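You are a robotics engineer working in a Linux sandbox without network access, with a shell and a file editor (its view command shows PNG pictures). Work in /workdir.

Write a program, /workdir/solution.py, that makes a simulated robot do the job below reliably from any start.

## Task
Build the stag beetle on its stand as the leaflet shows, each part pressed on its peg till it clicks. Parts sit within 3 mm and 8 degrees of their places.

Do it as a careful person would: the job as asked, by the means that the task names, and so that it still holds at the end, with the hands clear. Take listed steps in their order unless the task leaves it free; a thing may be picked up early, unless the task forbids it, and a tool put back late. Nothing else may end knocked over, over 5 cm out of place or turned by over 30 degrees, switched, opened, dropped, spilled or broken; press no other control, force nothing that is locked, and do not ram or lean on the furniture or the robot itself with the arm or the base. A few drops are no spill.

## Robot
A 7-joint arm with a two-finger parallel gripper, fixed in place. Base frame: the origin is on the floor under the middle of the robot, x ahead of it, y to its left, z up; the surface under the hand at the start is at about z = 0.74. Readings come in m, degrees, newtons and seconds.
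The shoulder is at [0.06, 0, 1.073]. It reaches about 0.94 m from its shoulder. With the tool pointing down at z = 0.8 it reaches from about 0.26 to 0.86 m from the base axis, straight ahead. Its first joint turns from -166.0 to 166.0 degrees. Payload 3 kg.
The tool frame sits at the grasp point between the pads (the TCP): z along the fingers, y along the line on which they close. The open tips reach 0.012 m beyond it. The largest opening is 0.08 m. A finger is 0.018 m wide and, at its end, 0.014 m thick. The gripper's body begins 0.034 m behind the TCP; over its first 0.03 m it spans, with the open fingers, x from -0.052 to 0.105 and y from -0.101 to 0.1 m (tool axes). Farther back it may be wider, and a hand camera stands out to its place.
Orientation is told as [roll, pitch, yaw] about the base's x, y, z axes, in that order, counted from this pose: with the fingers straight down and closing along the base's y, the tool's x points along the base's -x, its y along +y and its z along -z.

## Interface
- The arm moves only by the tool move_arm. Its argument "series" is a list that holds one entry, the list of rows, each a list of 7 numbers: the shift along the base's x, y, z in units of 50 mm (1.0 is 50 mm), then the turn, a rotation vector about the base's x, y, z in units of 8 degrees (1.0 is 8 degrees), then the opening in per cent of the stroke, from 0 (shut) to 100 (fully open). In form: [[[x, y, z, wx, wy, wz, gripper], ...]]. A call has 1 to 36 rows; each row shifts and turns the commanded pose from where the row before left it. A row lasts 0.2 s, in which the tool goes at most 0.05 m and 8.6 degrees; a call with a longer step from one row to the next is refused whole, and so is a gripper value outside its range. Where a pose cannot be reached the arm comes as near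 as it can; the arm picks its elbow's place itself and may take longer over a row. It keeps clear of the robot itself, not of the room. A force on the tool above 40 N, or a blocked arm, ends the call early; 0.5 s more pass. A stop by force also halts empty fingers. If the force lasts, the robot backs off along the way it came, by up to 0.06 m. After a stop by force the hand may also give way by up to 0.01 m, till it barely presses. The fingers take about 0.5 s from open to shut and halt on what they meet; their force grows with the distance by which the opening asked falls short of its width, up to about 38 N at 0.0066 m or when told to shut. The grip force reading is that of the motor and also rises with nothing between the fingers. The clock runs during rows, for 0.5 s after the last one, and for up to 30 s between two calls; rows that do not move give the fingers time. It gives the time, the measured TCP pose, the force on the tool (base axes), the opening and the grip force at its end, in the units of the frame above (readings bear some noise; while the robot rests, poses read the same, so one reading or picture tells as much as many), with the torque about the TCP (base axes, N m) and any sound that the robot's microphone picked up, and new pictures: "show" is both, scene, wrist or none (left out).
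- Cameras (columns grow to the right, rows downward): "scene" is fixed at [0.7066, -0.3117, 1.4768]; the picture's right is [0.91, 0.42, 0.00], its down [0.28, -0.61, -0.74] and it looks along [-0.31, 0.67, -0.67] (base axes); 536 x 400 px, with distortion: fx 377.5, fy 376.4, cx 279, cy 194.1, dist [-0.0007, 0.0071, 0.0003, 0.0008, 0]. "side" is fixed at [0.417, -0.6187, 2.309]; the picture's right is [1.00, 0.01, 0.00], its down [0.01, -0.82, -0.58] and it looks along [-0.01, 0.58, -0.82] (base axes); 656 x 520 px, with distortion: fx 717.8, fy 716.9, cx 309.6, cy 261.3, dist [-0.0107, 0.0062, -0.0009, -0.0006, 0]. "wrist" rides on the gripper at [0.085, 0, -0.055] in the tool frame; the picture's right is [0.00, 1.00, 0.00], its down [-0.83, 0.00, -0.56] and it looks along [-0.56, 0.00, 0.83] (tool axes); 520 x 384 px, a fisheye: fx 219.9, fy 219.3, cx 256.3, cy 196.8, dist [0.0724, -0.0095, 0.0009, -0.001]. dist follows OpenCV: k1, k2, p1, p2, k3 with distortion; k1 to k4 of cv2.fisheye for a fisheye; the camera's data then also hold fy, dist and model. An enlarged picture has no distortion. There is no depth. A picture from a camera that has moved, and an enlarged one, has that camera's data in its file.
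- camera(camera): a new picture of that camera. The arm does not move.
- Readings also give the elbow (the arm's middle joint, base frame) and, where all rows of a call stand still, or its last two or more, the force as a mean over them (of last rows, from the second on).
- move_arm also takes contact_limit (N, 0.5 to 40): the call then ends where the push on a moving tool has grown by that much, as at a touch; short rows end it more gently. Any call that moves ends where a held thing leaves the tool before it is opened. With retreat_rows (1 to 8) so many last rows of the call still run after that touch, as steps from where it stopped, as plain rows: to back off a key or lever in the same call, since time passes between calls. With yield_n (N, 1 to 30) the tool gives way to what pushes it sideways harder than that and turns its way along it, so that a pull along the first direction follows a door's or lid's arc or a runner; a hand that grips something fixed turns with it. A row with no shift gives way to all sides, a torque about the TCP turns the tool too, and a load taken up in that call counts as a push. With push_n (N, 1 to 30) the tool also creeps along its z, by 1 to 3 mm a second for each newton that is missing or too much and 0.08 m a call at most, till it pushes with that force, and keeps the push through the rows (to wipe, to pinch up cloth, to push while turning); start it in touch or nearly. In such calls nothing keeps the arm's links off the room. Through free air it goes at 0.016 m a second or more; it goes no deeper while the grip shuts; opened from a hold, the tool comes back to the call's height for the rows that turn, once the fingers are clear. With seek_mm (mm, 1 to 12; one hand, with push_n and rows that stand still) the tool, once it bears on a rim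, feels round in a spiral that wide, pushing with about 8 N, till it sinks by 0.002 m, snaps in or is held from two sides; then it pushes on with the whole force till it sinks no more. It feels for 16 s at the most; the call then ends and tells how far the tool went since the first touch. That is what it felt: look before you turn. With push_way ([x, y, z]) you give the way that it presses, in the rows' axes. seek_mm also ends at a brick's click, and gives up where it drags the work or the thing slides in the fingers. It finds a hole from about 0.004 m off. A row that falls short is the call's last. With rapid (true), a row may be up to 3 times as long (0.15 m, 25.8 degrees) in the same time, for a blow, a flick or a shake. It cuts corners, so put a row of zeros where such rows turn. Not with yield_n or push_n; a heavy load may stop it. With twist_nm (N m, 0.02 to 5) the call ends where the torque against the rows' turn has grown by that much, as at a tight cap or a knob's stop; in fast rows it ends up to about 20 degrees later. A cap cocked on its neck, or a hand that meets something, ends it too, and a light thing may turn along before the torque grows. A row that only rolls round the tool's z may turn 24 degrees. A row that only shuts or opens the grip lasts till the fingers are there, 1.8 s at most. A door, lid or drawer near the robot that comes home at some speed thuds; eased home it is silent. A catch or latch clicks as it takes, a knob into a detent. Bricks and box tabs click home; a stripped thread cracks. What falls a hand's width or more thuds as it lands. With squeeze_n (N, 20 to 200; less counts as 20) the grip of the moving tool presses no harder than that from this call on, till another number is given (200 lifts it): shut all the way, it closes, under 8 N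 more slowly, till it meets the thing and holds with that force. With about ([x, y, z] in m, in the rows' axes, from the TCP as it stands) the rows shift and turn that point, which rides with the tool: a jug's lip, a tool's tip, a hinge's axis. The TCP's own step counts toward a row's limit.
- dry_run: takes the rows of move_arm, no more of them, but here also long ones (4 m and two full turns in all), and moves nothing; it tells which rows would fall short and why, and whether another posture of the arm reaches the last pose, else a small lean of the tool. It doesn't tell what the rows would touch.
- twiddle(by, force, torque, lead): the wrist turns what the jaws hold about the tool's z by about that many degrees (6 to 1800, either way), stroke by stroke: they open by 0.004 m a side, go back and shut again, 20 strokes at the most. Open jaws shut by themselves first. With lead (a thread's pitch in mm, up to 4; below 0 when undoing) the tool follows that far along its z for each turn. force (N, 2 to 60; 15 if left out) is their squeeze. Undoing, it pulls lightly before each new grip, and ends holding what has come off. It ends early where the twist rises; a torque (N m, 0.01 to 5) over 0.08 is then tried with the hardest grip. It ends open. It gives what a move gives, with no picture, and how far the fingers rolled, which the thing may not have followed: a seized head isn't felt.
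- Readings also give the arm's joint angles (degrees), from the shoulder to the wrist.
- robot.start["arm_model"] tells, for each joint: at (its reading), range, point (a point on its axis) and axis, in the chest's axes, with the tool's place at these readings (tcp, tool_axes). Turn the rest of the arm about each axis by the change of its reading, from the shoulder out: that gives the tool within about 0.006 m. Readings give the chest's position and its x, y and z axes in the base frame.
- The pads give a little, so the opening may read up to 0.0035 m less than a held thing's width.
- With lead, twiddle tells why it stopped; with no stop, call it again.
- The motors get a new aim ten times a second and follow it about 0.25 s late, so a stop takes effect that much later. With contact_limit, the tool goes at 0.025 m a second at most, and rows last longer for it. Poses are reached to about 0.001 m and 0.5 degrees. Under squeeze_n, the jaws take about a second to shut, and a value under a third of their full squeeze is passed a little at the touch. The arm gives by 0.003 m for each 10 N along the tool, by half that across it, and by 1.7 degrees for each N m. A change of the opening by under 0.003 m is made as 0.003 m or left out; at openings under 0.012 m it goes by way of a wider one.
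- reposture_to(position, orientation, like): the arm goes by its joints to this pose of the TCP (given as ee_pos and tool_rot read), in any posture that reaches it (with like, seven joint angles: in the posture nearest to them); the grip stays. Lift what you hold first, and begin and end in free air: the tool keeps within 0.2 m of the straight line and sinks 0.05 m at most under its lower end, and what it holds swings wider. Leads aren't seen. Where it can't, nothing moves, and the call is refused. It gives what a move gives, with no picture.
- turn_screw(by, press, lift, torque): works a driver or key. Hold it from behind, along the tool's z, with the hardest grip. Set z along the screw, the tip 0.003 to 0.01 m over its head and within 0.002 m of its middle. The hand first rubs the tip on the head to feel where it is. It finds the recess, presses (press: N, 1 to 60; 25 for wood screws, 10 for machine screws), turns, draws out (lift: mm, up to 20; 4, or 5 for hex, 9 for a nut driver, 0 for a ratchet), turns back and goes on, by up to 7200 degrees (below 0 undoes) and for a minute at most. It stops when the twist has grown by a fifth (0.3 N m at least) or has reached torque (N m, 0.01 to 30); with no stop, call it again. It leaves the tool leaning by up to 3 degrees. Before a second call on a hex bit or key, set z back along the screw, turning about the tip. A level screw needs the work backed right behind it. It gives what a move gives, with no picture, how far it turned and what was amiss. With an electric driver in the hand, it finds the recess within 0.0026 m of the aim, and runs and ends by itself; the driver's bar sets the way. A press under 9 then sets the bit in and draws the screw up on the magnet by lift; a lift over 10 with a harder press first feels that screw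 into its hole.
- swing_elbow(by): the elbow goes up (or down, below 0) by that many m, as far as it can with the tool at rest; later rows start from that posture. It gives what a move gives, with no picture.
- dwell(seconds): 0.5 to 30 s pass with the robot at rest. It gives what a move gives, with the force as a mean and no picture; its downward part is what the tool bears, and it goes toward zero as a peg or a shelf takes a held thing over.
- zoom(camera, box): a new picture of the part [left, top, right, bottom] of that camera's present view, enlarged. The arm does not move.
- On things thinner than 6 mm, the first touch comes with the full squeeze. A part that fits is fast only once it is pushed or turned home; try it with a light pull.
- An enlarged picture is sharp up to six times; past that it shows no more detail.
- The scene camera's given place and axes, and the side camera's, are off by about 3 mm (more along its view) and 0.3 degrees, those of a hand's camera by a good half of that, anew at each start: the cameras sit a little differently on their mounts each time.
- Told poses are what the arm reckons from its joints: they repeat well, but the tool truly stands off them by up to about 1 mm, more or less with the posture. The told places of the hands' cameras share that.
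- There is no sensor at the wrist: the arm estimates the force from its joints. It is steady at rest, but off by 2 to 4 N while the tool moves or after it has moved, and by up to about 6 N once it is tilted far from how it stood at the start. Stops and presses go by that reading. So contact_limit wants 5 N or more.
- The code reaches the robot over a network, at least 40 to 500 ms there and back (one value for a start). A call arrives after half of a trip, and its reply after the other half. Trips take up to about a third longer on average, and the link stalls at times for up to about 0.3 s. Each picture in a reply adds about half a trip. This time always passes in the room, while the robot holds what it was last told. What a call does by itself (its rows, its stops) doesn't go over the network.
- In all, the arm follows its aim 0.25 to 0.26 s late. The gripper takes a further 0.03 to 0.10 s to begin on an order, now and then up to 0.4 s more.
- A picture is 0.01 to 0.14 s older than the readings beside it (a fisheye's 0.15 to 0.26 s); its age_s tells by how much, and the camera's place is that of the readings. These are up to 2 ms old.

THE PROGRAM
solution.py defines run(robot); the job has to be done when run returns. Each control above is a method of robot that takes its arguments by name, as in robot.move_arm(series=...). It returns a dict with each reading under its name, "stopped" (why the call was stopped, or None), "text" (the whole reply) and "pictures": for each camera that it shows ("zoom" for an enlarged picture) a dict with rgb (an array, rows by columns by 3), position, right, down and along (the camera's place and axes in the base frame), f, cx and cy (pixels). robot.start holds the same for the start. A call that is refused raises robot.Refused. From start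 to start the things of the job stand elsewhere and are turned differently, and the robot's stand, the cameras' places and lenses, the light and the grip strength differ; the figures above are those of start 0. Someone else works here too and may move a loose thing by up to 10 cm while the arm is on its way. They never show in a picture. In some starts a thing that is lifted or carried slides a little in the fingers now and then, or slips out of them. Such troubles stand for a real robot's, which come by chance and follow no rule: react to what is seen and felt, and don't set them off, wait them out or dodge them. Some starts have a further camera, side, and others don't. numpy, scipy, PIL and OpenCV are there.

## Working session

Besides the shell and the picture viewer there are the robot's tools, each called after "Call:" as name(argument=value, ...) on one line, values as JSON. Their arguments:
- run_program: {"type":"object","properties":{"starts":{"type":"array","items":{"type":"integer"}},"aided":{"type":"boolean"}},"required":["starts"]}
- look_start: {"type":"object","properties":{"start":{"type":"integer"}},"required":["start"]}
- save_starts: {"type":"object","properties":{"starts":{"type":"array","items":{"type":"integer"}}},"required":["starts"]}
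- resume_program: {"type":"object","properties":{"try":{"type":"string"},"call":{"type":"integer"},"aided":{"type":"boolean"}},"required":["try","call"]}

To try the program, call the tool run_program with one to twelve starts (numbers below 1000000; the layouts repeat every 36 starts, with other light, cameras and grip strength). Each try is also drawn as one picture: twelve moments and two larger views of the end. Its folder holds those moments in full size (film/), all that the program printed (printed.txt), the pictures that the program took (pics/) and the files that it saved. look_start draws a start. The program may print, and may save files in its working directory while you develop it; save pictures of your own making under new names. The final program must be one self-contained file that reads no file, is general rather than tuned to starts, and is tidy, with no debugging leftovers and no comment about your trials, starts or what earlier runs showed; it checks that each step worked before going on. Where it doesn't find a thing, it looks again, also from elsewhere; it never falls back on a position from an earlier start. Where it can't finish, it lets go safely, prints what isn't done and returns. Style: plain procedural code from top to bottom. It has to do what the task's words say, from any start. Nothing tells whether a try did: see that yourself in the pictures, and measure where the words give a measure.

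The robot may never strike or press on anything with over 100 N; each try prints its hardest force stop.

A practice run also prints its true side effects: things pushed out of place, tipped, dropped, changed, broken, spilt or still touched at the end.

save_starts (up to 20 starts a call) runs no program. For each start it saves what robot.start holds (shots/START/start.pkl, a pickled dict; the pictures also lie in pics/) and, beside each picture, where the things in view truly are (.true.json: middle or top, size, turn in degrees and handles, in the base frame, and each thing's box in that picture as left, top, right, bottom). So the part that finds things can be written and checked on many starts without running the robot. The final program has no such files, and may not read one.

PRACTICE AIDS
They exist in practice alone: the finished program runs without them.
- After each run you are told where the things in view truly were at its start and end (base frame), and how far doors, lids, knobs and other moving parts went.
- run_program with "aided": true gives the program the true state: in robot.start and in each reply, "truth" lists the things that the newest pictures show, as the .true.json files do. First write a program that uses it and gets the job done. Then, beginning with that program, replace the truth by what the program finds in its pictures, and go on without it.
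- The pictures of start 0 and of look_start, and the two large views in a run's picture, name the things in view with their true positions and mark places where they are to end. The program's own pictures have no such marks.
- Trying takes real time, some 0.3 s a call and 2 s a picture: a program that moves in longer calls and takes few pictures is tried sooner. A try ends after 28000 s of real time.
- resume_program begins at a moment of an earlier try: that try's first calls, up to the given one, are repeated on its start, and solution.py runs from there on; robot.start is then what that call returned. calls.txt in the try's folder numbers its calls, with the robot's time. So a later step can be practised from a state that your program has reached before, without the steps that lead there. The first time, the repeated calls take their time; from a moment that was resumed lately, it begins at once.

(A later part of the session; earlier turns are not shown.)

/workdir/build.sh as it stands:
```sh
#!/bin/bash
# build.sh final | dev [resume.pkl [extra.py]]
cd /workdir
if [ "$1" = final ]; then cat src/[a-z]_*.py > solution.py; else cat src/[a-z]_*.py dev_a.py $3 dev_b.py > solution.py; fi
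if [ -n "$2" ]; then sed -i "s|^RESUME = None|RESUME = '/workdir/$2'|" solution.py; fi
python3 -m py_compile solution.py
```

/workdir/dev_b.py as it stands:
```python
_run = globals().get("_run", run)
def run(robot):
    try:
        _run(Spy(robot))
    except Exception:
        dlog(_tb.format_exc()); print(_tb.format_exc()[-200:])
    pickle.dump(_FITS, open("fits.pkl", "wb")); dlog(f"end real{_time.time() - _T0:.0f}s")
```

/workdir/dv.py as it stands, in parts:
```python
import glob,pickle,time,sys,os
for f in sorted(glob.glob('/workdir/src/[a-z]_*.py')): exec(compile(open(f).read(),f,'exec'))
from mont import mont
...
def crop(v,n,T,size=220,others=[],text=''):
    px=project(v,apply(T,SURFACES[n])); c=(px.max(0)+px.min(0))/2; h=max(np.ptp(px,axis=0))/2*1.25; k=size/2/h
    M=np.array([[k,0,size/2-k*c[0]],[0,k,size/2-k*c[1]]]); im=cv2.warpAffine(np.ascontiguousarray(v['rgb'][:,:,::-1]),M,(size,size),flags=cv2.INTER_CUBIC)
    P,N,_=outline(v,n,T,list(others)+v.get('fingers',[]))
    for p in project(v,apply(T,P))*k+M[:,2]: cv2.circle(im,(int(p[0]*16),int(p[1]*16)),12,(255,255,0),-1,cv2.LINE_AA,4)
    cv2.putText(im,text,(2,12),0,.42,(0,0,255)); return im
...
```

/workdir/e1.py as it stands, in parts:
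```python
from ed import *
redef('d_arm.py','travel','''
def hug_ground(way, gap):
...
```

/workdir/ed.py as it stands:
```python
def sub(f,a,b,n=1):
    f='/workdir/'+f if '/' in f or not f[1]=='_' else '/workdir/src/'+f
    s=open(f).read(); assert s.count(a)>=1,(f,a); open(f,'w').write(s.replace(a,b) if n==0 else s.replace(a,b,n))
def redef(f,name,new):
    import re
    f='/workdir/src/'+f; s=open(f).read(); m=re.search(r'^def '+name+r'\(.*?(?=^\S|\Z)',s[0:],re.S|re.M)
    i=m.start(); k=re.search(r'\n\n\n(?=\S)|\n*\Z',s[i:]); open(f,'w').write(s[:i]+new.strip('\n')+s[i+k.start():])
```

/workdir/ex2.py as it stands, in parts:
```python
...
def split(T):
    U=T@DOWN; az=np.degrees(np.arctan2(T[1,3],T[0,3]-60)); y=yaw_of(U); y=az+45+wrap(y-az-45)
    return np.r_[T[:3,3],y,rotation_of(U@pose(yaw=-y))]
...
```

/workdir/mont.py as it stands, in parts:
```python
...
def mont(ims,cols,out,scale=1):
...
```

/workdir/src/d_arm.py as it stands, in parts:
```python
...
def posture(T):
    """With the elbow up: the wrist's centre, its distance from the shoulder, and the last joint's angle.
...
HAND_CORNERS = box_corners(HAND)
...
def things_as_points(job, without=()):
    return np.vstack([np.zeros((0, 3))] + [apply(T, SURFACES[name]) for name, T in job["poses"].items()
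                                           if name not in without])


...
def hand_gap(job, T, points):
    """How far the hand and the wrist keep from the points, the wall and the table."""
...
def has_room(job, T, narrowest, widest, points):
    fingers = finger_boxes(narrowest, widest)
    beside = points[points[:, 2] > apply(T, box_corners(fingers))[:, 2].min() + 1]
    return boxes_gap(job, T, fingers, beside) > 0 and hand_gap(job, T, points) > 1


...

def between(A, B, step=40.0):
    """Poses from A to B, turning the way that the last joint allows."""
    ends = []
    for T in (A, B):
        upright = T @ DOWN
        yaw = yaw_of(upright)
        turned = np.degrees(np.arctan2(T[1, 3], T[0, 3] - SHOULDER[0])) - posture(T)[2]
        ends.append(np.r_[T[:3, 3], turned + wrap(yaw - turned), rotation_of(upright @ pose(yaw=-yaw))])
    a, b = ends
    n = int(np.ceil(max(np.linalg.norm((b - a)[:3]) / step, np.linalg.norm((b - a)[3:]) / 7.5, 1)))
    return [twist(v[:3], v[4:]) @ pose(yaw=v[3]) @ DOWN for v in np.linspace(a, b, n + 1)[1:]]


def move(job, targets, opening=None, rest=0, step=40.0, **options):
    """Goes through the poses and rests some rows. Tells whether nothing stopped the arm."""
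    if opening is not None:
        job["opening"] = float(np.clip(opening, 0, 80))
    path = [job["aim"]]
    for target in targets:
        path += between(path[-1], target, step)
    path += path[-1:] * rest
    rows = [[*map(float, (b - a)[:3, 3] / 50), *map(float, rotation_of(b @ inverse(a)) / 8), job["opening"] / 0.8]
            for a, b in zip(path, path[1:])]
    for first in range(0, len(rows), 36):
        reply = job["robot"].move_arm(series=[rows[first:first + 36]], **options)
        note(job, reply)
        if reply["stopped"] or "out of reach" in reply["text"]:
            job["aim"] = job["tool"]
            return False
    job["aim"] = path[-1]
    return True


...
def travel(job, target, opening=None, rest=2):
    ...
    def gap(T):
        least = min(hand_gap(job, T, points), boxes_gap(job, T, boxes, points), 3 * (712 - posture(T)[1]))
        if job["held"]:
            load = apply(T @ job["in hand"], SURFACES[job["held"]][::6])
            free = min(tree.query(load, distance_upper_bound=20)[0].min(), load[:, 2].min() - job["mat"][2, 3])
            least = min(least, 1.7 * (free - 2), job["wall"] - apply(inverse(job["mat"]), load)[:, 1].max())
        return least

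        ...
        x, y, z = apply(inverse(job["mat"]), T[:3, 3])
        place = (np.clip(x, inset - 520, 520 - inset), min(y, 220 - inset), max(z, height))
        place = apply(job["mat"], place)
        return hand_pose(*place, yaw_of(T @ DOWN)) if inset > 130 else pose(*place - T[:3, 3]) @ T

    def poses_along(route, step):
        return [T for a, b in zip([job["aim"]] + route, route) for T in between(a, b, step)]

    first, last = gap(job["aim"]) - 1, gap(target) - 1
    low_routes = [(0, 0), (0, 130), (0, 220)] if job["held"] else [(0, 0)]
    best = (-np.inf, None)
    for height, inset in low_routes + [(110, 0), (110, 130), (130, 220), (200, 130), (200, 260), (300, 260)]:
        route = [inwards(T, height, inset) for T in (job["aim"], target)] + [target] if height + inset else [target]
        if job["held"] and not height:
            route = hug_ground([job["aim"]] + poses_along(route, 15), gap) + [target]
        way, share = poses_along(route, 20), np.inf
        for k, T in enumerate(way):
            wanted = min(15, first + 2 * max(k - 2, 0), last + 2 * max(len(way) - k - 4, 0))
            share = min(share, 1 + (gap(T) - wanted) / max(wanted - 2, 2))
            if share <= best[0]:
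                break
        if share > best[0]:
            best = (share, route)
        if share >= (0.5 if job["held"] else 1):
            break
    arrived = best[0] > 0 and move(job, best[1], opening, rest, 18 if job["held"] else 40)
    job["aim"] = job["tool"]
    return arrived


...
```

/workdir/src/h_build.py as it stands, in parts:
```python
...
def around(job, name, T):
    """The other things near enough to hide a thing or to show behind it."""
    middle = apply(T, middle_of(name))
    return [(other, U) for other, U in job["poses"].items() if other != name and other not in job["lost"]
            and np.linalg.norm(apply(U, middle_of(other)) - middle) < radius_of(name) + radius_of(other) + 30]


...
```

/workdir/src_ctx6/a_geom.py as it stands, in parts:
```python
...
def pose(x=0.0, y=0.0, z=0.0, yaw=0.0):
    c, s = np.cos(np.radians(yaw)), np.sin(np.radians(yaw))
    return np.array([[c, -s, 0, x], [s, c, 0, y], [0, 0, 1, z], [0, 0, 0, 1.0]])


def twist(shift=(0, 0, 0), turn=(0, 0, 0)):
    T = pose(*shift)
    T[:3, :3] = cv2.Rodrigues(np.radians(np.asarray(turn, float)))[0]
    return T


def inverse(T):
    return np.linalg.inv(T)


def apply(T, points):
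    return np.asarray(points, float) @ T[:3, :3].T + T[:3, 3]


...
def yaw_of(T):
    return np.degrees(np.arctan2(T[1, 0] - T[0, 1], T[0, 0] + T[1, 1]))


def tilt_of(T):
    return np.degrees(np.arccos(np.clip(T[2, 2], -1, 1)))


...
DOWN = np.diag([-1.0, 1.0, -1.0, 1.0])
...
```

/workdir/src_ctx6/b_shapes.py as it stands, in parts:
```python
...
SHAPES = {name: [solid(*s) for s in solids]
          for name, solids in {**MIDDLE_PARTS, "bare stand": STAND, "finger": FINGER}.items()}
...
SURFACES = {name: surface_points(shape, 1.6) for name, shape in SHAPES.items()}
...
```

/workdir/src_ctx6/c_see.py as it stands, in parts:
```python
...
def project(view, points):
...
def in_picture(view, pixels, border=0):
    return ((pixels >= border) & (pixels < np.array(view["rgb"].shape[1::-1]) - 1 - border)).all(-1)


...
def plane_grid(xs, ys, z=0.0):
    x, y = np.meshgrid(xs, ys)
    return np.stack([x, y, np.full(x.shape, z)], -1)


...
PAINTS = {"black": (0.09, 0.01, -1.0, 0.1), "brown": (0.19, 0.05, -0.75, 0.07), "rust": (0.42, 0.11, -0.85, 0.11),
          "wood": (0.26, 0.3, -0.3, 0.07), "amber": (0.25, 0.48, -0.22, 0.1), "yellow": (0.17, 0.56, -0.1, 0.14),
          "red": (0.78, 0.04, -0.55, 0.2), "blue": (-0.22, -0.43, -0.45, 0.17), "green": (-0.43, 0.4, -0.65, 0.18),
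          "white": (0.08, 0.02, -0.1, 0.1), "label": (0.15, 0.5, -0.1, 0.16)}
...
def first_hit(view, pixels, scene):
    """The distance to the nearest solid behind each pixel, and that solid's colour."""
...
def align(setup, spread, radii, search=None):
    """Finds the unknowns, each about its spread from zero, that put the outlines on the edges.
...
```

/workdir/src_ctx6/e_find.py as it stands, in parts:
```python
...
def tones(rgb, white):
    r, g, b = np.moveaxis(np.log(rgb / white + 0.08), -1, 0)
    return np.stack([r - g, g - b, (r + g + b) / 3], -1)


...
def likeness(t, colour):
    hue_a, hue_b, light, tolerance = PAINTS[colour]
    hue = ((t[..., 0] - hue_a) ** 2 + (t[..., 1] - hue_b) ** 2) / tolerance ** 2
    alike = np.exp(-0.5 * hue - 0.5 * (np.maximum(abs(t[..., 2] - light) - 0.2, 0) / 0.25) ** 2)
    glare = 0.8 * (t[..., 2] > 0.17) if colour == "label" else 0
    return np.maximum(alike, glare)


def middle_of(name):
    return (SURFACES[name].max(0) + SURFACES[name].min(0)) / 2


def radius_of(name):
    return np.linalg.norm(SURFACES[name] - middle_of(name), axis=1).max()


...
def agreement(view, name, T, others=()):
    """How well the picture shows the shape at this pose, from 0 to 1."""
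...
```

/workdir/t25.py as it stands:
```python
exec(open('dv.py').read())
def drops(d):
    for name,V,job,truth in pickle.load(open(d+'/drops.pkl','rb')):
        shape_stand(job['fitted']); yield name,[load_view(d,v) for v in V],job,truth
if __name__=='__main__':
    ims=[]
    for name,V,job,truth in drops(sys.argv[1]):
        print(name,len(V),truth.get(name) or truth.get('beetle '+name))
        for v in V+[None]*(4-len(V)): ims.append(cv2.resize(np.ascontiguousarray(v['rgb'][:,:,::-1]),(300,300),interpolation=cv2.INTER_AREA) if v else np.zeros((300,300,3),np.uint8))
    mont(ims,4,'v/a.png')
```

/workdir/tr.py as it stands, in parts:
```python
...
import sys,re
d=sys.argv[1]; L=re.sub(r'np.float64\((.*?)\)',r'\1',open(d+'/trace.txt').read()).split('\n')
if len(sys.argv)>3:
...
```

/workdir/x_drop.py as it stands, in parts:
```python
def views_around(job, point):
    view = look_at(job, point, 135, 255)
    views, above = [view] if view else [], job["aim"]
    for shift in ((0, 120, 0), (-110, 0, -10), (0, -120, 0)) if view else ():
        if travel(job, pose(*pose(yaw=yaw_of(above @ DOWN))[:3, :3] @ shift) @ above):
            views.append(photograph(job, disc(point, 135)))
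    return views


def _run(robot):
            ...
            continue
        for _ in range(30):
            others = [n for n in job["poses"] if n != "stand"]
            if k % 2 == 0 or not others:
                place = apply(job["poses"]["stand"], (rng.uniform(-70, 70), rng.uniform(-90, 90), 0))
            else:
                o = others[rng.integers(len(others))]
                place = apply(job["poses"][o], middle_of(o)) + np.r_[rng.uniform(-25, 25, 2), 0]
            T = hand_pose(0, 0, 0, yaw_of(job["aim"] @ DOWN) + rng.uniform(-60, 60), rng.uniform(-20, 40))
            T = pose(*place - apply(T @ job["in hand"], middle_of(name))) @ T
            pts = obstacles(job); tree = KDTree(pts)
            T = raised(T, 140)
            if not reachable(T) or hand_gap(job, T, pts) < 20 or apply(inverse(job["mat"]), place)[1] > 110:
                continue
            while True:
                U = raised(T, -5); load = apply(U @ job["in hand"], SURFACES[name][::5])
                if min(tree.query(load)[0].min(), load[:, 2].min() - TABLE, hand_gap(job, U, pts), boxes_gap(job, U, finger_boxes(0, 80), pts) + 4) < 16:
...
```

View /workdir/v/a.png

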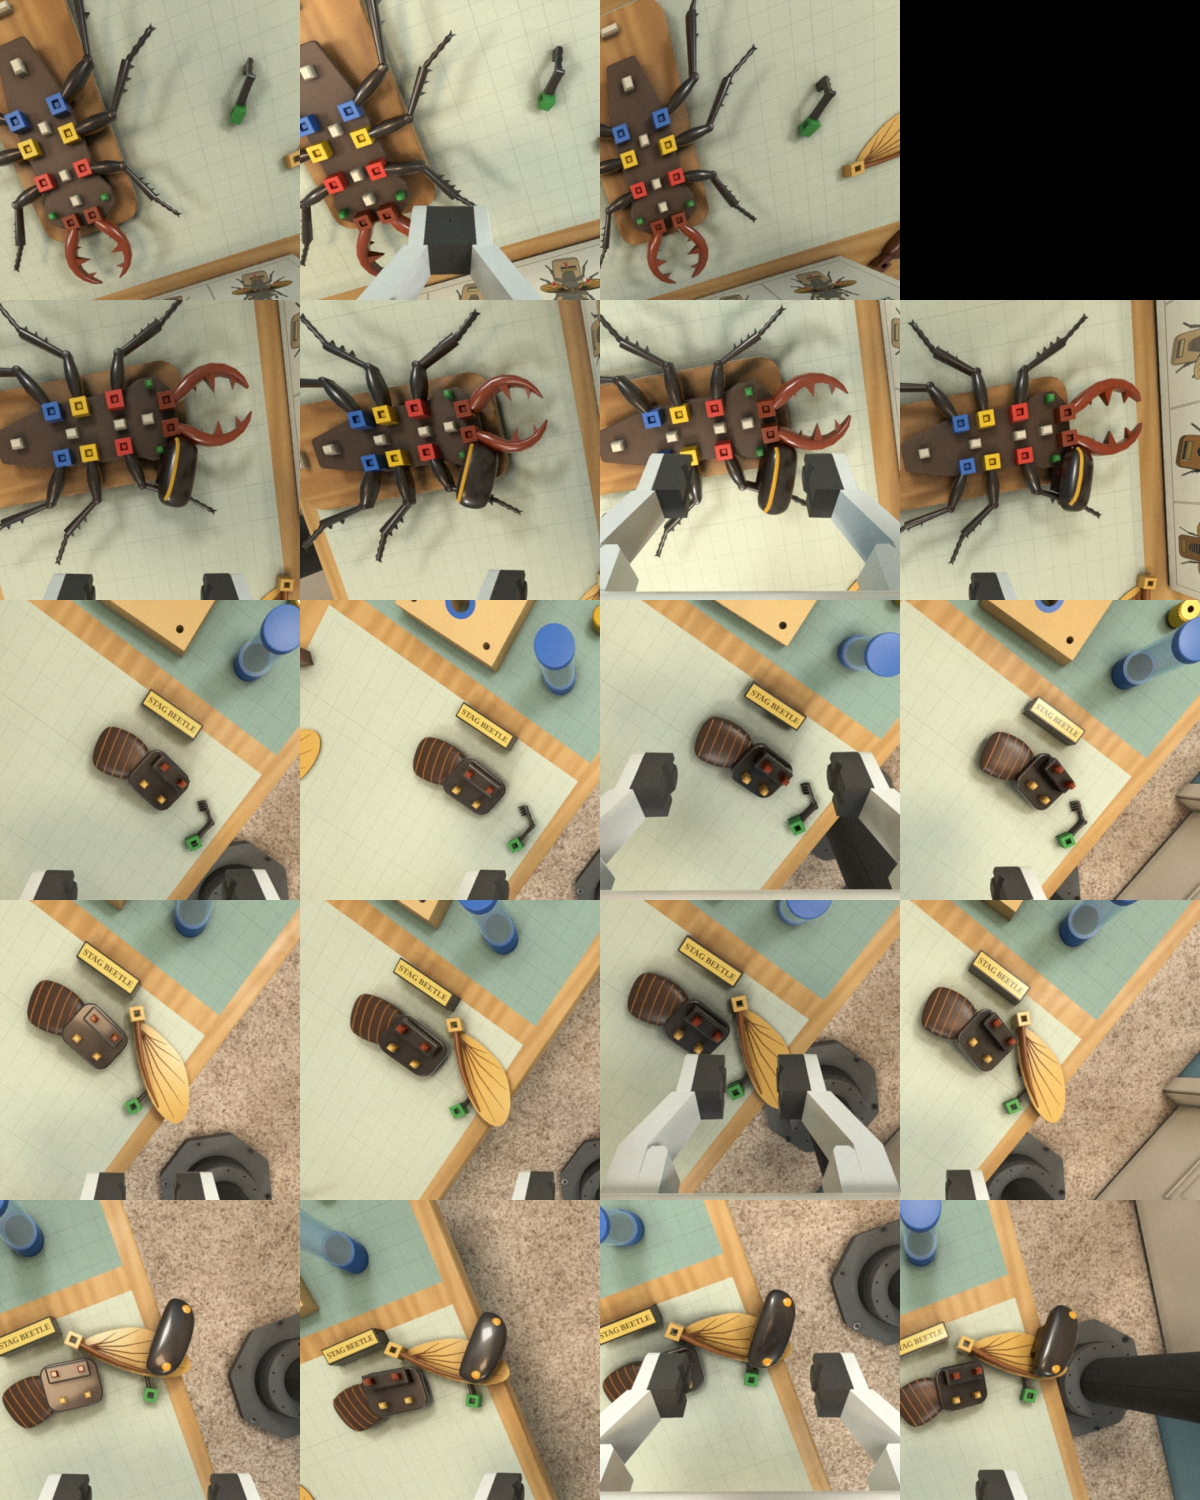

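```bash
cd /workdir && ls runs/033_start49/job*.pkl | sed 's/.*job//; s/.pkl//' | sort -n | head -14 | tr '\n' ' '; sed -i 's/(-110, 0, -10)/(75, 0, 0)/; s/rng.uniform(-20, 40))/rng.uniform(-25, 65))/; s/\[:6\]/[:8]/' x_drop.py && ./build.sh dev runs/033_start70/job479.pkl x_drop.py
```

```text
30 47 55 73 82 88 106 114 132 141 149 167 176 184 
```

Call:
resume_program(try="033_start70", call=479, aided=true)

```text
start 70: the program ran to its end; ended at 1007 s after 69 calls; force stops 2, the hardest at 90 N; side effects: stag beetle leaflet is still touched; picture: runs/035_start70/film.png
truly, at the start (base frame, m): beetle stand middle [0.497, 0.248, 0.762], turned -49.0 degrees; beetle abdomen middle [0.875, 0.154, 0.751], turned -40.0 degrees; beetle thorax middle [0.216, 0.499, 0.759], turned -154.0 degrees; neck shield middle [0.768, -0.109, 0.754], turned 48.0 degrees; beetle head middle [0.36, 0.672, 0.752], turned 153.0 degrees; name plate middle [0.82, 0.014, 0.747], turned 111.0 degrees; left front leg middle [0.394, 0.392, 0.746], turned 35.0 degrees; left middle leg middle [0.257, 0.358, 0.746], turned -49.0 degrees; left hind leg middle [0.342, 0.268, 0.746], turned -39.0 degrees; left jaw middle [0.42, 0.542, 0.746], turned -44.0 degrees; left feeler middle [0.335, 0.478, 0.746], turned -79.0 degrees; left wing middle [0.48, 0.451, 0.745], turned -42.0 degrees; left wing case middle [0.479, 0.623, 0.748], turned 140.0 degrees; right front leg middle [0.62, 0.176, 0.746], turned -49.0 degrees; right middle leg middle [0.605, 0.034, 0.746], turned -50.0 degrees; right hind leg middle [0.541, 0.087, 0.746], turned -14.0 degrees
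truly, at the end (base frame, m): beetle stand middle [0.497, 0.248, 0.762], turned -49.0 degrees; beetle abdomen middle [0.46, 0.216, 0.787], turned -49.0 degrees; beetle thorax middle [0.503, 0.252, 0.796], turned -49.0 degrees; neck shield middle [0.758, 0.075, 0.753], turned -41.0 degrees; beetle head middle [0.334, 0.521, 0.752], turned 119.0 degrees; name plate middle [0.436, 0.252, 0.783], turned 36.0 degrees; left front leg middle [0.524, 0.341, 0.782], turned -49.0 degrees; left middle leg middle [0.451, 0.293, 0.782], turned -49.0 degrees; left hind leg middle [0.424, 0.252, 0.782], turned -49.0 degrees; left jaw middle [0.579, 0.345, 0.782], turned -49.0 degrees; left feeler middle [0.543, 0.341, 0.782], turned -49.0 degrees; left wing middle [0.442, 0.396, 0.745], turned -38.0 degrees; left wing case middle [0.479, 0.623, 0.748], turned 140.0 degrees; right front leg middle [0.594, 0.261, 0.782], turned -49.0 degrees; right middle leg middle [0.536, 0.196, 0.782], turned -49.0 degrees; right hind leg middle [0.491, 0.175, 0.782], turned -49.0 degrees
```

```bash
cd /workdir && grep -E "RECORD|FAILED|Trace|Error" runs/035_start70/trace.txt | cut -c1-160 | uniq -c | head -20; grep -n -B7 -A3 "STOP" runs/035_start70/trace.txt | grep -v "fit\| zoom " | cut -c1-260 | tail -32
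```

```text
      1   TRAVEL FAILED
      1   RECORD head (334, 521, 752, 119, 175)
      1   RECORD name plate (436, 252, 783, 36, 35)
      1   TRAVEL FAILED
      1   RECORD left wing (442, 396, 745, -38, 0)
      1   TRAVEL FAILED
      1   RECORD neck shield (758, 75, 753, -41, 172)
1-#480  travel<look_at r6 t905 p[349.5,575.1,924.4] F[2.0,1.0,3.0] w0.0 q[52,39,21,84,-30,81,-30]
3-#482  travel<views_around r5 t907 p[238.6,530.4,923.9] F[1.0,1.0,-0.0] w0.0 q[53,26,25,105,-26,75,-20]
5-#484  travel<views_around r6 t908 p[321.5,645.4,924.9] F[2.0,1.0,2.0] w0.0 q[60,52,20,60,-30,92,-29]
7:#486  travel<views_around r6 t910 p[370.8,636.9,922.9] F[-2.0,-1.0,4.0] w0.0 q[57,52,19,61,-32,88,-33] STOP stopped in row 4: the force on the tool passed its limit at 90 N (the 
8-  TRAVEL FAILED
9-  RECORD head (334, 521, 752, 119, 175)
10-#487  travel<look_at r23 t916 p[799.1,63.1,944.6] F[1.0,0.0,1.0] w0.0 q[7,39,3,81,-34,58,-85]
--
44-#512  close_in<take_hold r3 c8 t954 p[457.2,423.2,771.4] F[2.0,1.0,3.0] w15.4
48-#514  take_hold<pick_up r6 c8 t956 p[458.0,422.7,756.3] F[1.0,2.0,4.0] w15.4
49-#515  take_hold<pick_up r1 t957 p[458.0,422.7,756.3] F[1.0,2.0,4.0] w5.5
50-#516  pick_up<_run r2 t958 p[457.2,422.9,768.6] F[-1.0,1.0,0.0] w5.5 [left wing (418,432,758,-42,0)]
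51:#517  travel<_run r36 t962 p[488.2,375.6,811.4] F[-1.0,1.0,1.0] w0.0 q[5,34,34,121,-39,33,-68] STOP stopped in row 9: the held thing left the tool; the commanded pose is  [left wing (442,396,745,-38,0)]
52-  TRAVEL FAILED
53-#518  rise<_run r1 t963 p[488.4,375.5,811.4] F[-1.0,1.0,1.0] w15.0
54-#519  rise<_run r1 t964 p[488.4,375.2,851.0] F[1.0,2.0,0.0] w15.0
--
83-#541  rise<_run r1 t998 p[797.9,120.4,842.1] F[1.0,1.0,-0.0] w74.3 [neck shield (758,75,753,-41,172)]
84-#542  travel<look_at r13 t1001 p[741.6,154.6,932.4] F[-1.0,1.0,0.0] w74.3 q[-6,31,23,101,-37,40,-113]
86-#544  travel<views_around r5 t1003 p[686.8,47.1,932.9] F[1.0,0.0,1.0] w74.3 q[-18,20,23,119,-34,30,-121]
88-#546  travel<views_around r6 t1005 p[674.7,189.1,932.4] F[0.0,1.0,1.0] w74.3 q[-5,23,25,114,-38,37,-106]
90:#548  travel<views_around r6 t1007 p[755.1,236.8,932.1] F[3.0,-0.0,1.0] w74.3 q[1,38,24,90,-38,47,-109] STOP stopped in row 5: the force on the tool passed its limit at 67 N (the 
91-  TRAVEL FAILED
92-  RECORD neck shield (758, 75, 753, -41, 172)
93-end real804s
```

```bash
cd /workdir && cat > t26.py <<'EOF'
exec(open('t25.py').read().split("if __name__")[0])
for name,V,job,truth in drops('runs/035_start70'):
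    if name not in('head','neck shield'): continue
    T=job['tool']; M=inverse(job['mat']); R=apply(M,job['room']); R=R[R[:,1]>150]
    C=apply(M@T,HAND_CORNERS); print(name,'tool',apply(M,T[:3,3]).round(),'yaw',round(yaw_of(M@T@DOWN)),'tilt',round(tilt_of(T@DOWN)),'wrist',apply(M,posture(T)[0]).round(),'gap',round(hand_gap(job,T,job['room'])))
    print(' max y corners',C[np.argsort(-C[:,1])[:3]].round().tolist(),'wall',job['wall'])
    top=R[R[:,2]>285]; print(' leaflet top x',top[:,0].min().round(),top[:,0].max().round(),'y',np.percentile(top[:,1],[5,50]).round(), 'z',R[:,2].max())
EOF
python3 t26.py; grep "#486\|#548" runs/035_start70/trace.txt | cut -c1-330; grep -n "^486\|^548" runs/035_start70/calls.txt | cut -c1-400
```

```text
head tool [-355.  163.  182.] yaw 158 tilt 25 wrist [-412.  110.  393.] gap -19
 max y corners [[-389.0, 285.0, 288.0], [-367.0, 277.0, 238.0], [-409.0, 277.0, 302.0]] wall 266.0
 leaflet top x -724.0 724.0 y [211. 223.] z 295.7873294677845
neck shield tool [199. 151. 191.] yaw -162 tilt 18 wrist [114.  49. 372.] gap -22
 max y corners [[169.0, 250.0, 266.0], [175.0, 249.0, 229.0], [165.0, 246.0, 264.0]] wall 266.0
 leaflet top x -724.0 724.0 y [211. 223.] z 295.7873294677845
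#486  travel<views_around r6 t910 p[370.8,636.9,922.9] F[-2.0,-1.0,4.0] w0.0 q[57,52,19,61,-32,88,-33] STOP stopped in row 4: the force on the tool passed its limit at 90 N (the 
#548  travel<views_around r6 t1007 p[755.1,236.8,932.1] F[3.0,-0.0,1.0] w74.3 q[1,38,24,90,-38,47,-109] STOP stopped in row 5: the force on the tool passed its limit at 67 N (the 
486:486 910.1 s move_arm
548:548 1006.7 s move_arm
```

View /workdir/runs/035_start70/film.png

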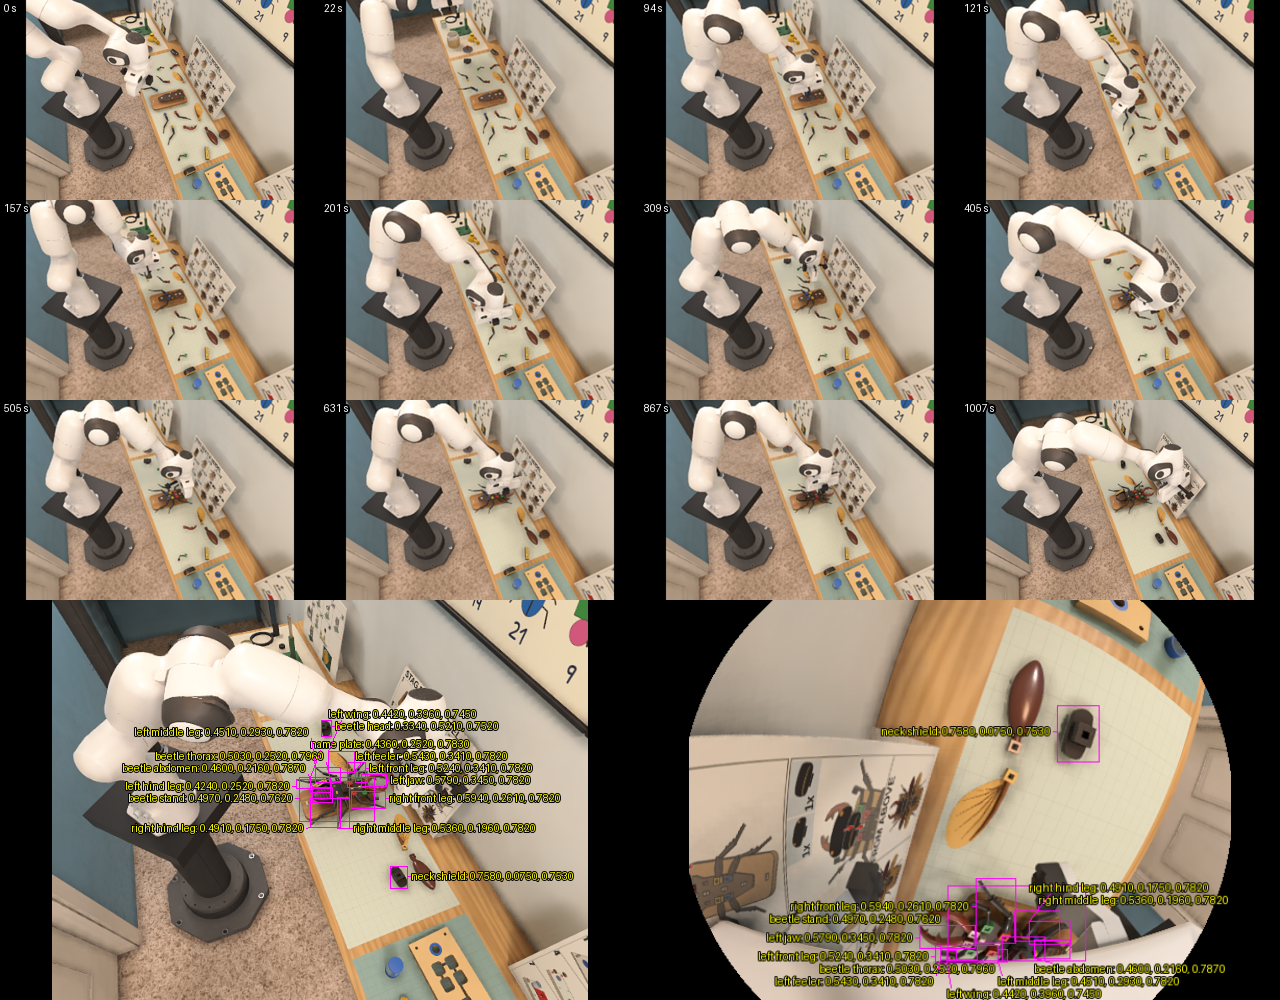

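```bash
cd /workdir && cat > e2.py <<'EOF'
from ed import *
sub('d_arm.py','''    first, last = gap(job["aim"]) - 1, gap(target) - 1
''','''    if posture(target)[1] > 712 or not has_room(job, target, 0, job["width"] if opening is None else opening, points):
        return False
    first, last = gap(job["aim"]) - 1, gap(target) - 1
''')
sub('d_arm.py','''18 if job["held"] else 40)''','''18 if job["held"] else 30)''')
sub('d_arm.py','rest=0, step=40.0, **options','rest=0, step=30.0, **options')
sub('d_arm.py','def between(A, B, step=40.0):','def between(A, B, step):')
open('src/e_g.tmp','w')
EOF
python3 e2.py; rm src/e_g.tmp; sed -i 's|src/\[a-z\]_\*.py|src/[a-z]*_*.py|g' build.sh dv.py; grep -n "src/" build.sh dv.py | cut -c1-150; cat > src/f2_fallen.py <<'EOF'


# ---------------------------------------------------------------- finding a part that has fallen

def corners_of(name):
    return np.vstack([s["corners"] for s in SHAPES[name]])


def resting_poses(name):
    """The poses in which a part can lie on a level top at height zero."""
    hulls = [ConvexHull(s["corners"]) for s in SHAPES[name]]
    centre = np.average([h.points.mean(0) for h in hulls], axis=0, weights=[h.volume for h in hulls])
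    planes = ConvexHull(corners_of(name)).equations
    heights, downs, poses = -planes @ np.r_[centre, 1], [], []
    for height, plane in sorted(zip(heights, planes), key=lambda pair: pair[0]):
        down = plane[:3]
        if (planes @ np.r_[centre + height * down, 1]).max() < 0.2 and all(down @ d < 0.95 for d in downs):
            downs.append(down)
            turn = Rotation.align_vectors([(0, 0, -1)], [down])[0].as_rotvec(degrees=True)
            poses.append(twist((0, 0, -plane[3]), turn))
    return poses


def evidence(view, name, scene):
    """A coarse picture that is above zero where the part's colours show and no known thing explains them.

    With it come the distances to the known things, and the number of pixels to a cell.
    """
    cell = 4
    t = tones(cv2.resize(view["rgb"], None, fx=1 / cell, fy=1 / cell, interpolation=cv2.INTER_AREA), view["white"])
    pixels = (plane_grid(np.arange(t.shape[1]), np.arange(t.shape[0]))[..., :2] + 0.5) * cell - 0.5
    depth, colours = (a.reshape(t.shape[:2]) for a in first_hit(view, pixels.reshape(-1, 2), scene))
    own = np.max([likeness(t, s["colour"]) for s in SHAPES[name] if s["colour"] in PAINTS], axis=0)
    known = np.max([likeness(t, colour) * ndimage.binary_dilation(colours == colour, np.ones((3, 3)))
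                    for colour in PAINTS], axis=0)
    value = np.clip(own / 0.25, 0, 2) - 1
    return np.minimum(value, 1 - np.clip(known / 0.25, 0, 1)), depth, cell


def evidence_at(view, maps, points):
    """The evidence behind each point, none where a known thing hides it, and the number of its cell."""
    value, depth, cell = maps
    pixels = project(view, points)
    u, v = np.moveaxis((pixels / cell).astype(int).clip(0, np.array(value.shape[::-1]) - 1), -1, 0)
    seen = in_picture(view, pixels) & (np.linalg.norm(points - view["pose"][:3, 3], axis=-1) < depth[v, u] + 3)
    return value[v, u] * seen, v * value.shape[1] + u


def likely_poses(job, name, views, point):
    """Poses around a point in which the part's silhouettes cover the most evidence, found by trial and error."""
    chance, table = np.random.default_rng(len(job["failed"])), job["mat"][2, 3]
    scene = [(other, T) for other, T in job["poses"].items() if other != name and other not in job["lost"]]
    maps = [evidence(view, name, scene + view["fingers"]) for view in views]
    middle, corners = middle_of(name), corners_of(name)
    body = SURFACES[name][chance.permutation(len(SURFACES[name]))[:900]] - middle
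    corners = corners[ConvexHull(corners).vertices] - middle
    things = KDTree(np.vstack([things_as_points(job, [name, *job["lost"]]), job["room"]]))

    def rate(turns, places, count):
        """Lifts the places out of the table, and gives each pose's score."""
        places[:, 2] = np.maximum(places[:, 2], table - (turns[:, 2] @ corners.T).min(1))
        points, total = body[:count] @ turns.transpose(0, 2, 1) + places[:, None], 0
        for view, m in zip(views, maps):
            value, cells = evidence_at(view, m, points)
            order = cells.argsort(1)
            fresh = np.diff(np.take_along_axis(cells, order, 1), prepend=-1) > 0
            total = total + (np.take_along_axis(value, order, 1) * fresh).sum(1)
        return total

    space = np.vstack([plane_grid(np.arange(-150, 151, 3), np.arange(-150, 151, 3), z).reshape(-1, 3)
                       for z in range(3, 100, 4)]) + (*point[:2], table)
    odds = np.exp(8 * np.mean([evidence_at(view, m, space)[0] for view, m in zip(views, maps)], axis=0))
    rests = np.array([T[:3, :3] for T in resting_poses(name)])
    turns = np.vstack([Rotation.random(10000, chance).as_matrix(),
                       Rotation.from_euler("z", chance.uniform(0, 7, (10000, 1))).as_matrix()
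                       @ rests[chance.integers(len(rests), size=10000)]])
    places = space[chance.choice(len(space), len(turns), p=odds / odds.sum())]
    places -= np.einsum("nij,nj->ni", turns, body[chance.integers(len(body), size=len(turns))])
    scores = rate(turns, places, 60)
    for keep, count, sizes in ((600, 150, np.geomspace(9, 3, 24)), (150, 900, np.geomspace(4, 0.7, 50))):
        best = np.argsort(-scores)[:keep]
        turns, places = turns[best], places[best]
        scores = rate(turns, places, count)
        for size in sizes:
            steps = chance.normal(0, size, (keep, 6)) * (chance.random((keep, 6)) < 0.5)
            trial = Rotation.from_rotvec(steps[:, 3:] * 1.5 / radius_of(name)).as_matrix() @ turns, places + steps[:, :3]
            new = rate(*trial, count)
            better = new > scores
            turns[better], places[better], scores[better] = trial[0][better], trial[1][better], new[better]
    poses = []
    for k in np.argsort(-scores):
        T = pose(*places[k])
        T[:3, :3] = turns[k]
        T = T @ pose(*-middle)
        if all(np.linalg.norm(apply(T, body + middle) - apply(U, body + middle), axis=1).mean() > 7 for U in poses):
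            poses.append(T)
    return poses
EOF
cat > t27.py <<'EOF'
exec(open('t25.py').read().split("if __name__")[0])
ims=[]
for d in sys.argv[1:]:
  for name,V,job,truth in drops(d):
    tr=truth.get(name) or truth.get('beetle '+name); t=time.time()
    point=V[0]['pose'][:3,3]+V[0]['pose'][:3,2]*255
    P=likely_poses(job,name,V,point)
    print(name,tr,f'{time.time()-t:.0f}s',len(resting_poses(name)),len(P),[(*apply(T,middle_of(name)).round().astype(int).tolist(),round(tilt_of(T))) for T in P[:4]])
    scene=[(o,T) for o,T in job['poses'].items() if o!=name and o not in job['lost']]
    e=evidence(V[0],name,scene+V[0]['fingers'])[0]
    ims+=[cv2.resize(cv2.cvtColor((e*127+127).astype(np.uint8),cv2.COLOR_GRAY2BGR),(200,200)),crop(V[0],name,P[0],200),crop(V[-1],name,P[0],200)]
mont(ims,6,'v/a.png')
EOF
ls src; python3 t27.py runs/034_start67 runs/035_start70
```

```text
build.sh:4:if [ "$1" = final ]; then cat src/[a-z]*_*.py > solution.py; else cat src/[a-z]*_*.py dev_a.py $3 dev_b.py > solution.py; fi
dv.py:2:for f in sorted(glob.glob('/workdir/src/[a-z]*_*.py')): exec(compile(open(f).read(),f,'exec'))
a_geom.py
b_shapes.py
c_see.py
d_arm.py
e_find.py
f2_fallen.py
f_survey.py
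g_plan.py
h_build.py
left feeler (644, 316, 748, -33, 90) 5s 4 64 [(645, 314, 747, 90), (835, 269, 790, 80), (839, 276, 789, 68), (838, 269, 784, 115)]
neck shield (704, 74, 788, -112, 29) 6s 11 61 [(707, 71, 783, 58), (708, 71, 784, 116), (706, 72, 786, 87), (705, 71, 780, 41)]
thorax (577, -236, 762, 172, 15) 5s 13 48 [(576, -235, 762, 24), (579, -236, 756, 133), (581, -235, 755, 158), (581, -236, 755, 149)]
left wing (507, -253, 750, -43, 11) 5s 4 54 [(509, -245, 761, 100), (505, -251, 748, 8), (496, -246, 762, 80), (493, -236, 761, 100)]
head (470, -244, 755, 50, 12) 5s 8 64 [(468, -242, 756, 148), (467, -244, 766, 134), (468, -244, 757, 30), (466, -246, 767, 61)]
head (334, 521, 752, 119, 175) 4s 8 47 [(335, 524, 755, 163), (333, 522, 758, 154), (333, 523, 754, 175), (337, 523, 761, 139)]
name plate (436, 252, 783, 36, 35) 5s 6 37 [(432, 254, 789, 131), (432, 253, 786, 128), (433, 254, 788, 55), (433, 254, 786, 42)]
left wing (442, 396, 745, -38, 0) 6s 4 45 [(442, 396, 748, 4), (438, 401, 747, 1), (440, 397, 754, 18), (445, 404, 743, 174)]
neck shield (758, 75, 753, -41, 172) 5s 11 34 [(757, 78, 756, 157), (757, 79, 756, 171), (758, 79, 756, 149), (759, 80, 760, 139)]
```

View /workdir/v/a.png

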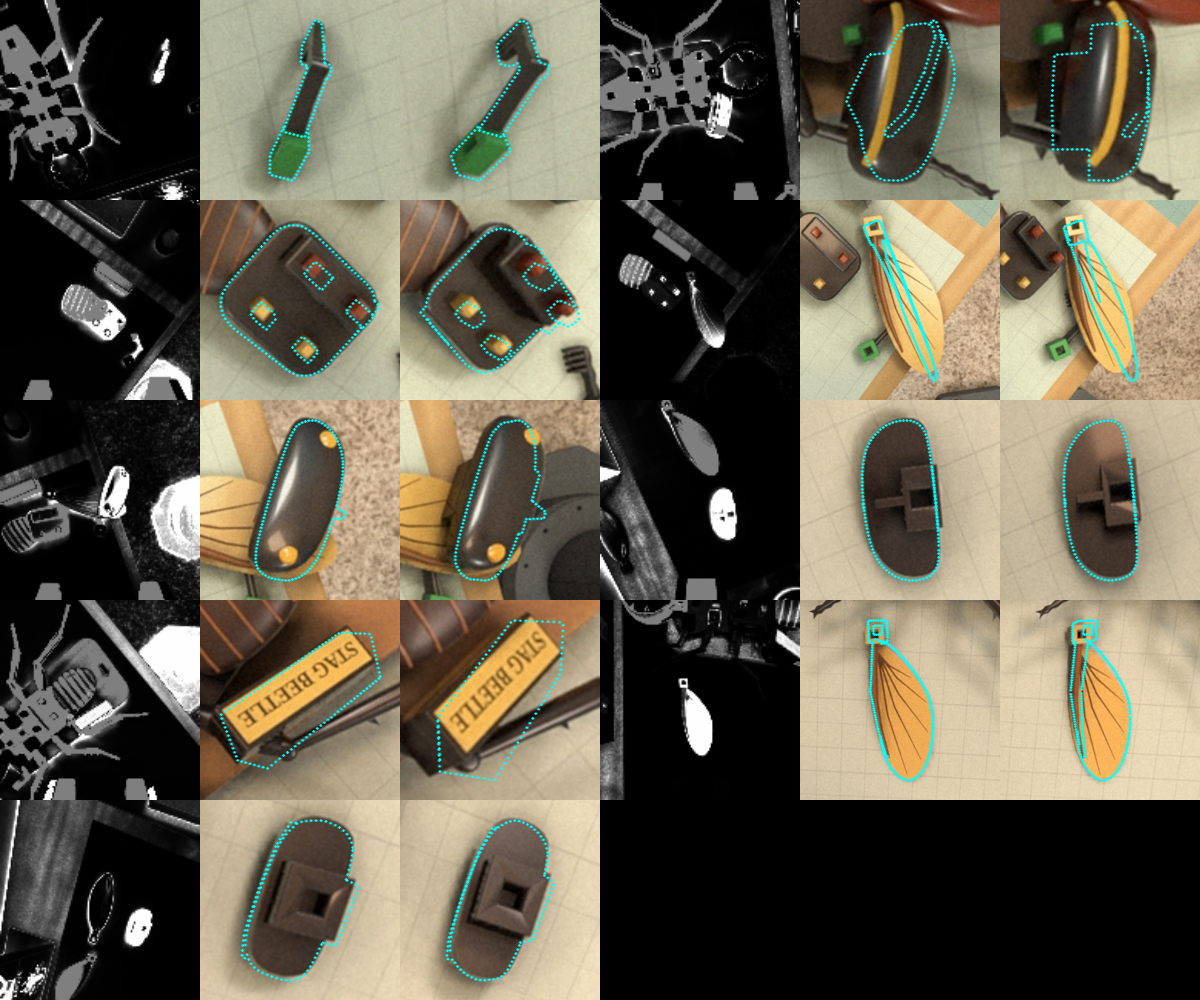

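```bash
cd /workdir && git mv 2>/dev/null; mv src/f2_fallen.py src/f_x_fallen.py; cat > t28.py <<'EOF'
exec(open('t25.py').read().split("if __name__")[0])
def refit(views, name, T, others, pivot, spread, search=None, mms=(1.4, 1.0, 0.7, 0.5, 0.5)):
    scale = views[-1]["f"] / np.linalg.norm((pivot - views[-1]["pose"])[:3, 3])
    def moved(x): return pivot @ twist(x[:3], x[3:]) @ inverse(pivot) @ T
    return moved(align(lambda x: [(v, name, moved(x), [*others, *v["fingers"]]) for v in views], spread, [max(2, round(mm * scale)) for mm in mms], search))
ims=[]
for d in sys.argv[1:]:
  for name,V,job,truth in drops(d):
    tr=truth.get(name) or truth.get('beetle '+name); t=time.time()
    point=V[0]['pose'][:3,3]+V[0]['pose'][:3,2]*255
    P=likely_poses(job,name,V,point); R=[]
    for k,T in enumerate(P[:40]):
        others=around(job,name,T); mid=pose(*middle_of(name))
        T=refit(V,name,T,others,T@mid,(4,4,4,12,12,12),(3,3,3,12,12,12),(2.5,2,1.5,1,1))
        R.append((np.mean([agreement(v,name,T,others+v['fingers']) for v in V]),k,T))
    R.sort(key=lambda r:-r[0])
    print(name,tr,f'{time.time()-t:.0f}s',[(round(s,2),k,*apply(T,middle_of(name)).round().astype(int).tolist(),round(tilt_of(T))) for s,k,T in R[:4]],flush=True)
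    ims+=[crop(V[0],name,R[0][2],200),crop(V[-1],name,R[0][2],200)]
mont(ims,6,'v/a.png')
EOF
python3 t28.py runs/034_start67 runs/035_start70 | sed 's/np.float64//g'
```

```text
left feeler (644, 316, 748, -33, 90) 8s [((0.69), 0, 644, 316, 745, 89), ((0.28), 5, 830, 272, 793, 82), ((0.25), 16, 855, 272, 776, 25), ((0.24), 2, 835, 277, 789, 72)]
neck shield (704, 74, 788, -112, 29) 13s [((0.3), 8, 705, 73, 783, 149), ((0.28), 21, 704, 73, 785, 141), ((0.27), 4, 705, 74, 789, 62), ((0.27), 23, 707, 71, 781, 167)]
thorax (577, -236, 762, 172, 15) 11s [((0.57), 0, 577, -237, 761, 16), ((0.51), 4, 579, -237, 757, 157), ((0.39), 12, 578, -235, 756, 149), ((0.38), 2, 580, -234, 753, 160)]
left wing (507, -253, 750, -43, 11) 11s [((0.41), 1, 508, -254, 750, 6), ((0.29), 7, 498, -247, 746, 9), ((0.22), 4, 502, -237, 763, 100), ((0.22), 17, 505, -253, 764, 88)]
head (470, -244, 755, 50, 12) 11s [((0.48), 2, 471, -245, 753, 18), ((0.41), 0, 469, -245, 758, 153), ((0.37), 1, 468, -245, 762, 141), ((0.33), 7, 467, -246, 760, 147)]
head (334, 521, 752, 119, 175) 8s [((0.82), 0, 334, 522, 753, 174), ((0.52), 3, 336, 524, 760, 143), ((0.48), 7, 336, 520, 765, 153), ((0.45), 1, 332, 522, 757, 154)]
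name plate (436, 252, 783, 36, 35) 11s [((0.62), 9, 436, 253, 784, 34), ((0.62), 2, 436, 253, 784, 34), ((0.61), 12, 436, 253, 784, 34), ((0.61), 3, 436, 253, 784, 34)]
left wing (442, 396, 745, -38, 0) 12s [((0.63), 0, 442, 398, 746, 1), ((0.63), 1, 442, 398, 746, 1), ((0.49), 2, 442, 398, 748, 4), ((0.3), 17, 427, 406, 739, 172)]
neck shield (758, 75, 753, -41, 172) 7s [((0.71), 1, 757, 76, 757, 172), ((0.67), 0, 759, 78, 755, 165), ((0.65), 5, 757, 77, 757, 169), ((0.6), 9, 758, 77, 760, 167)]
```

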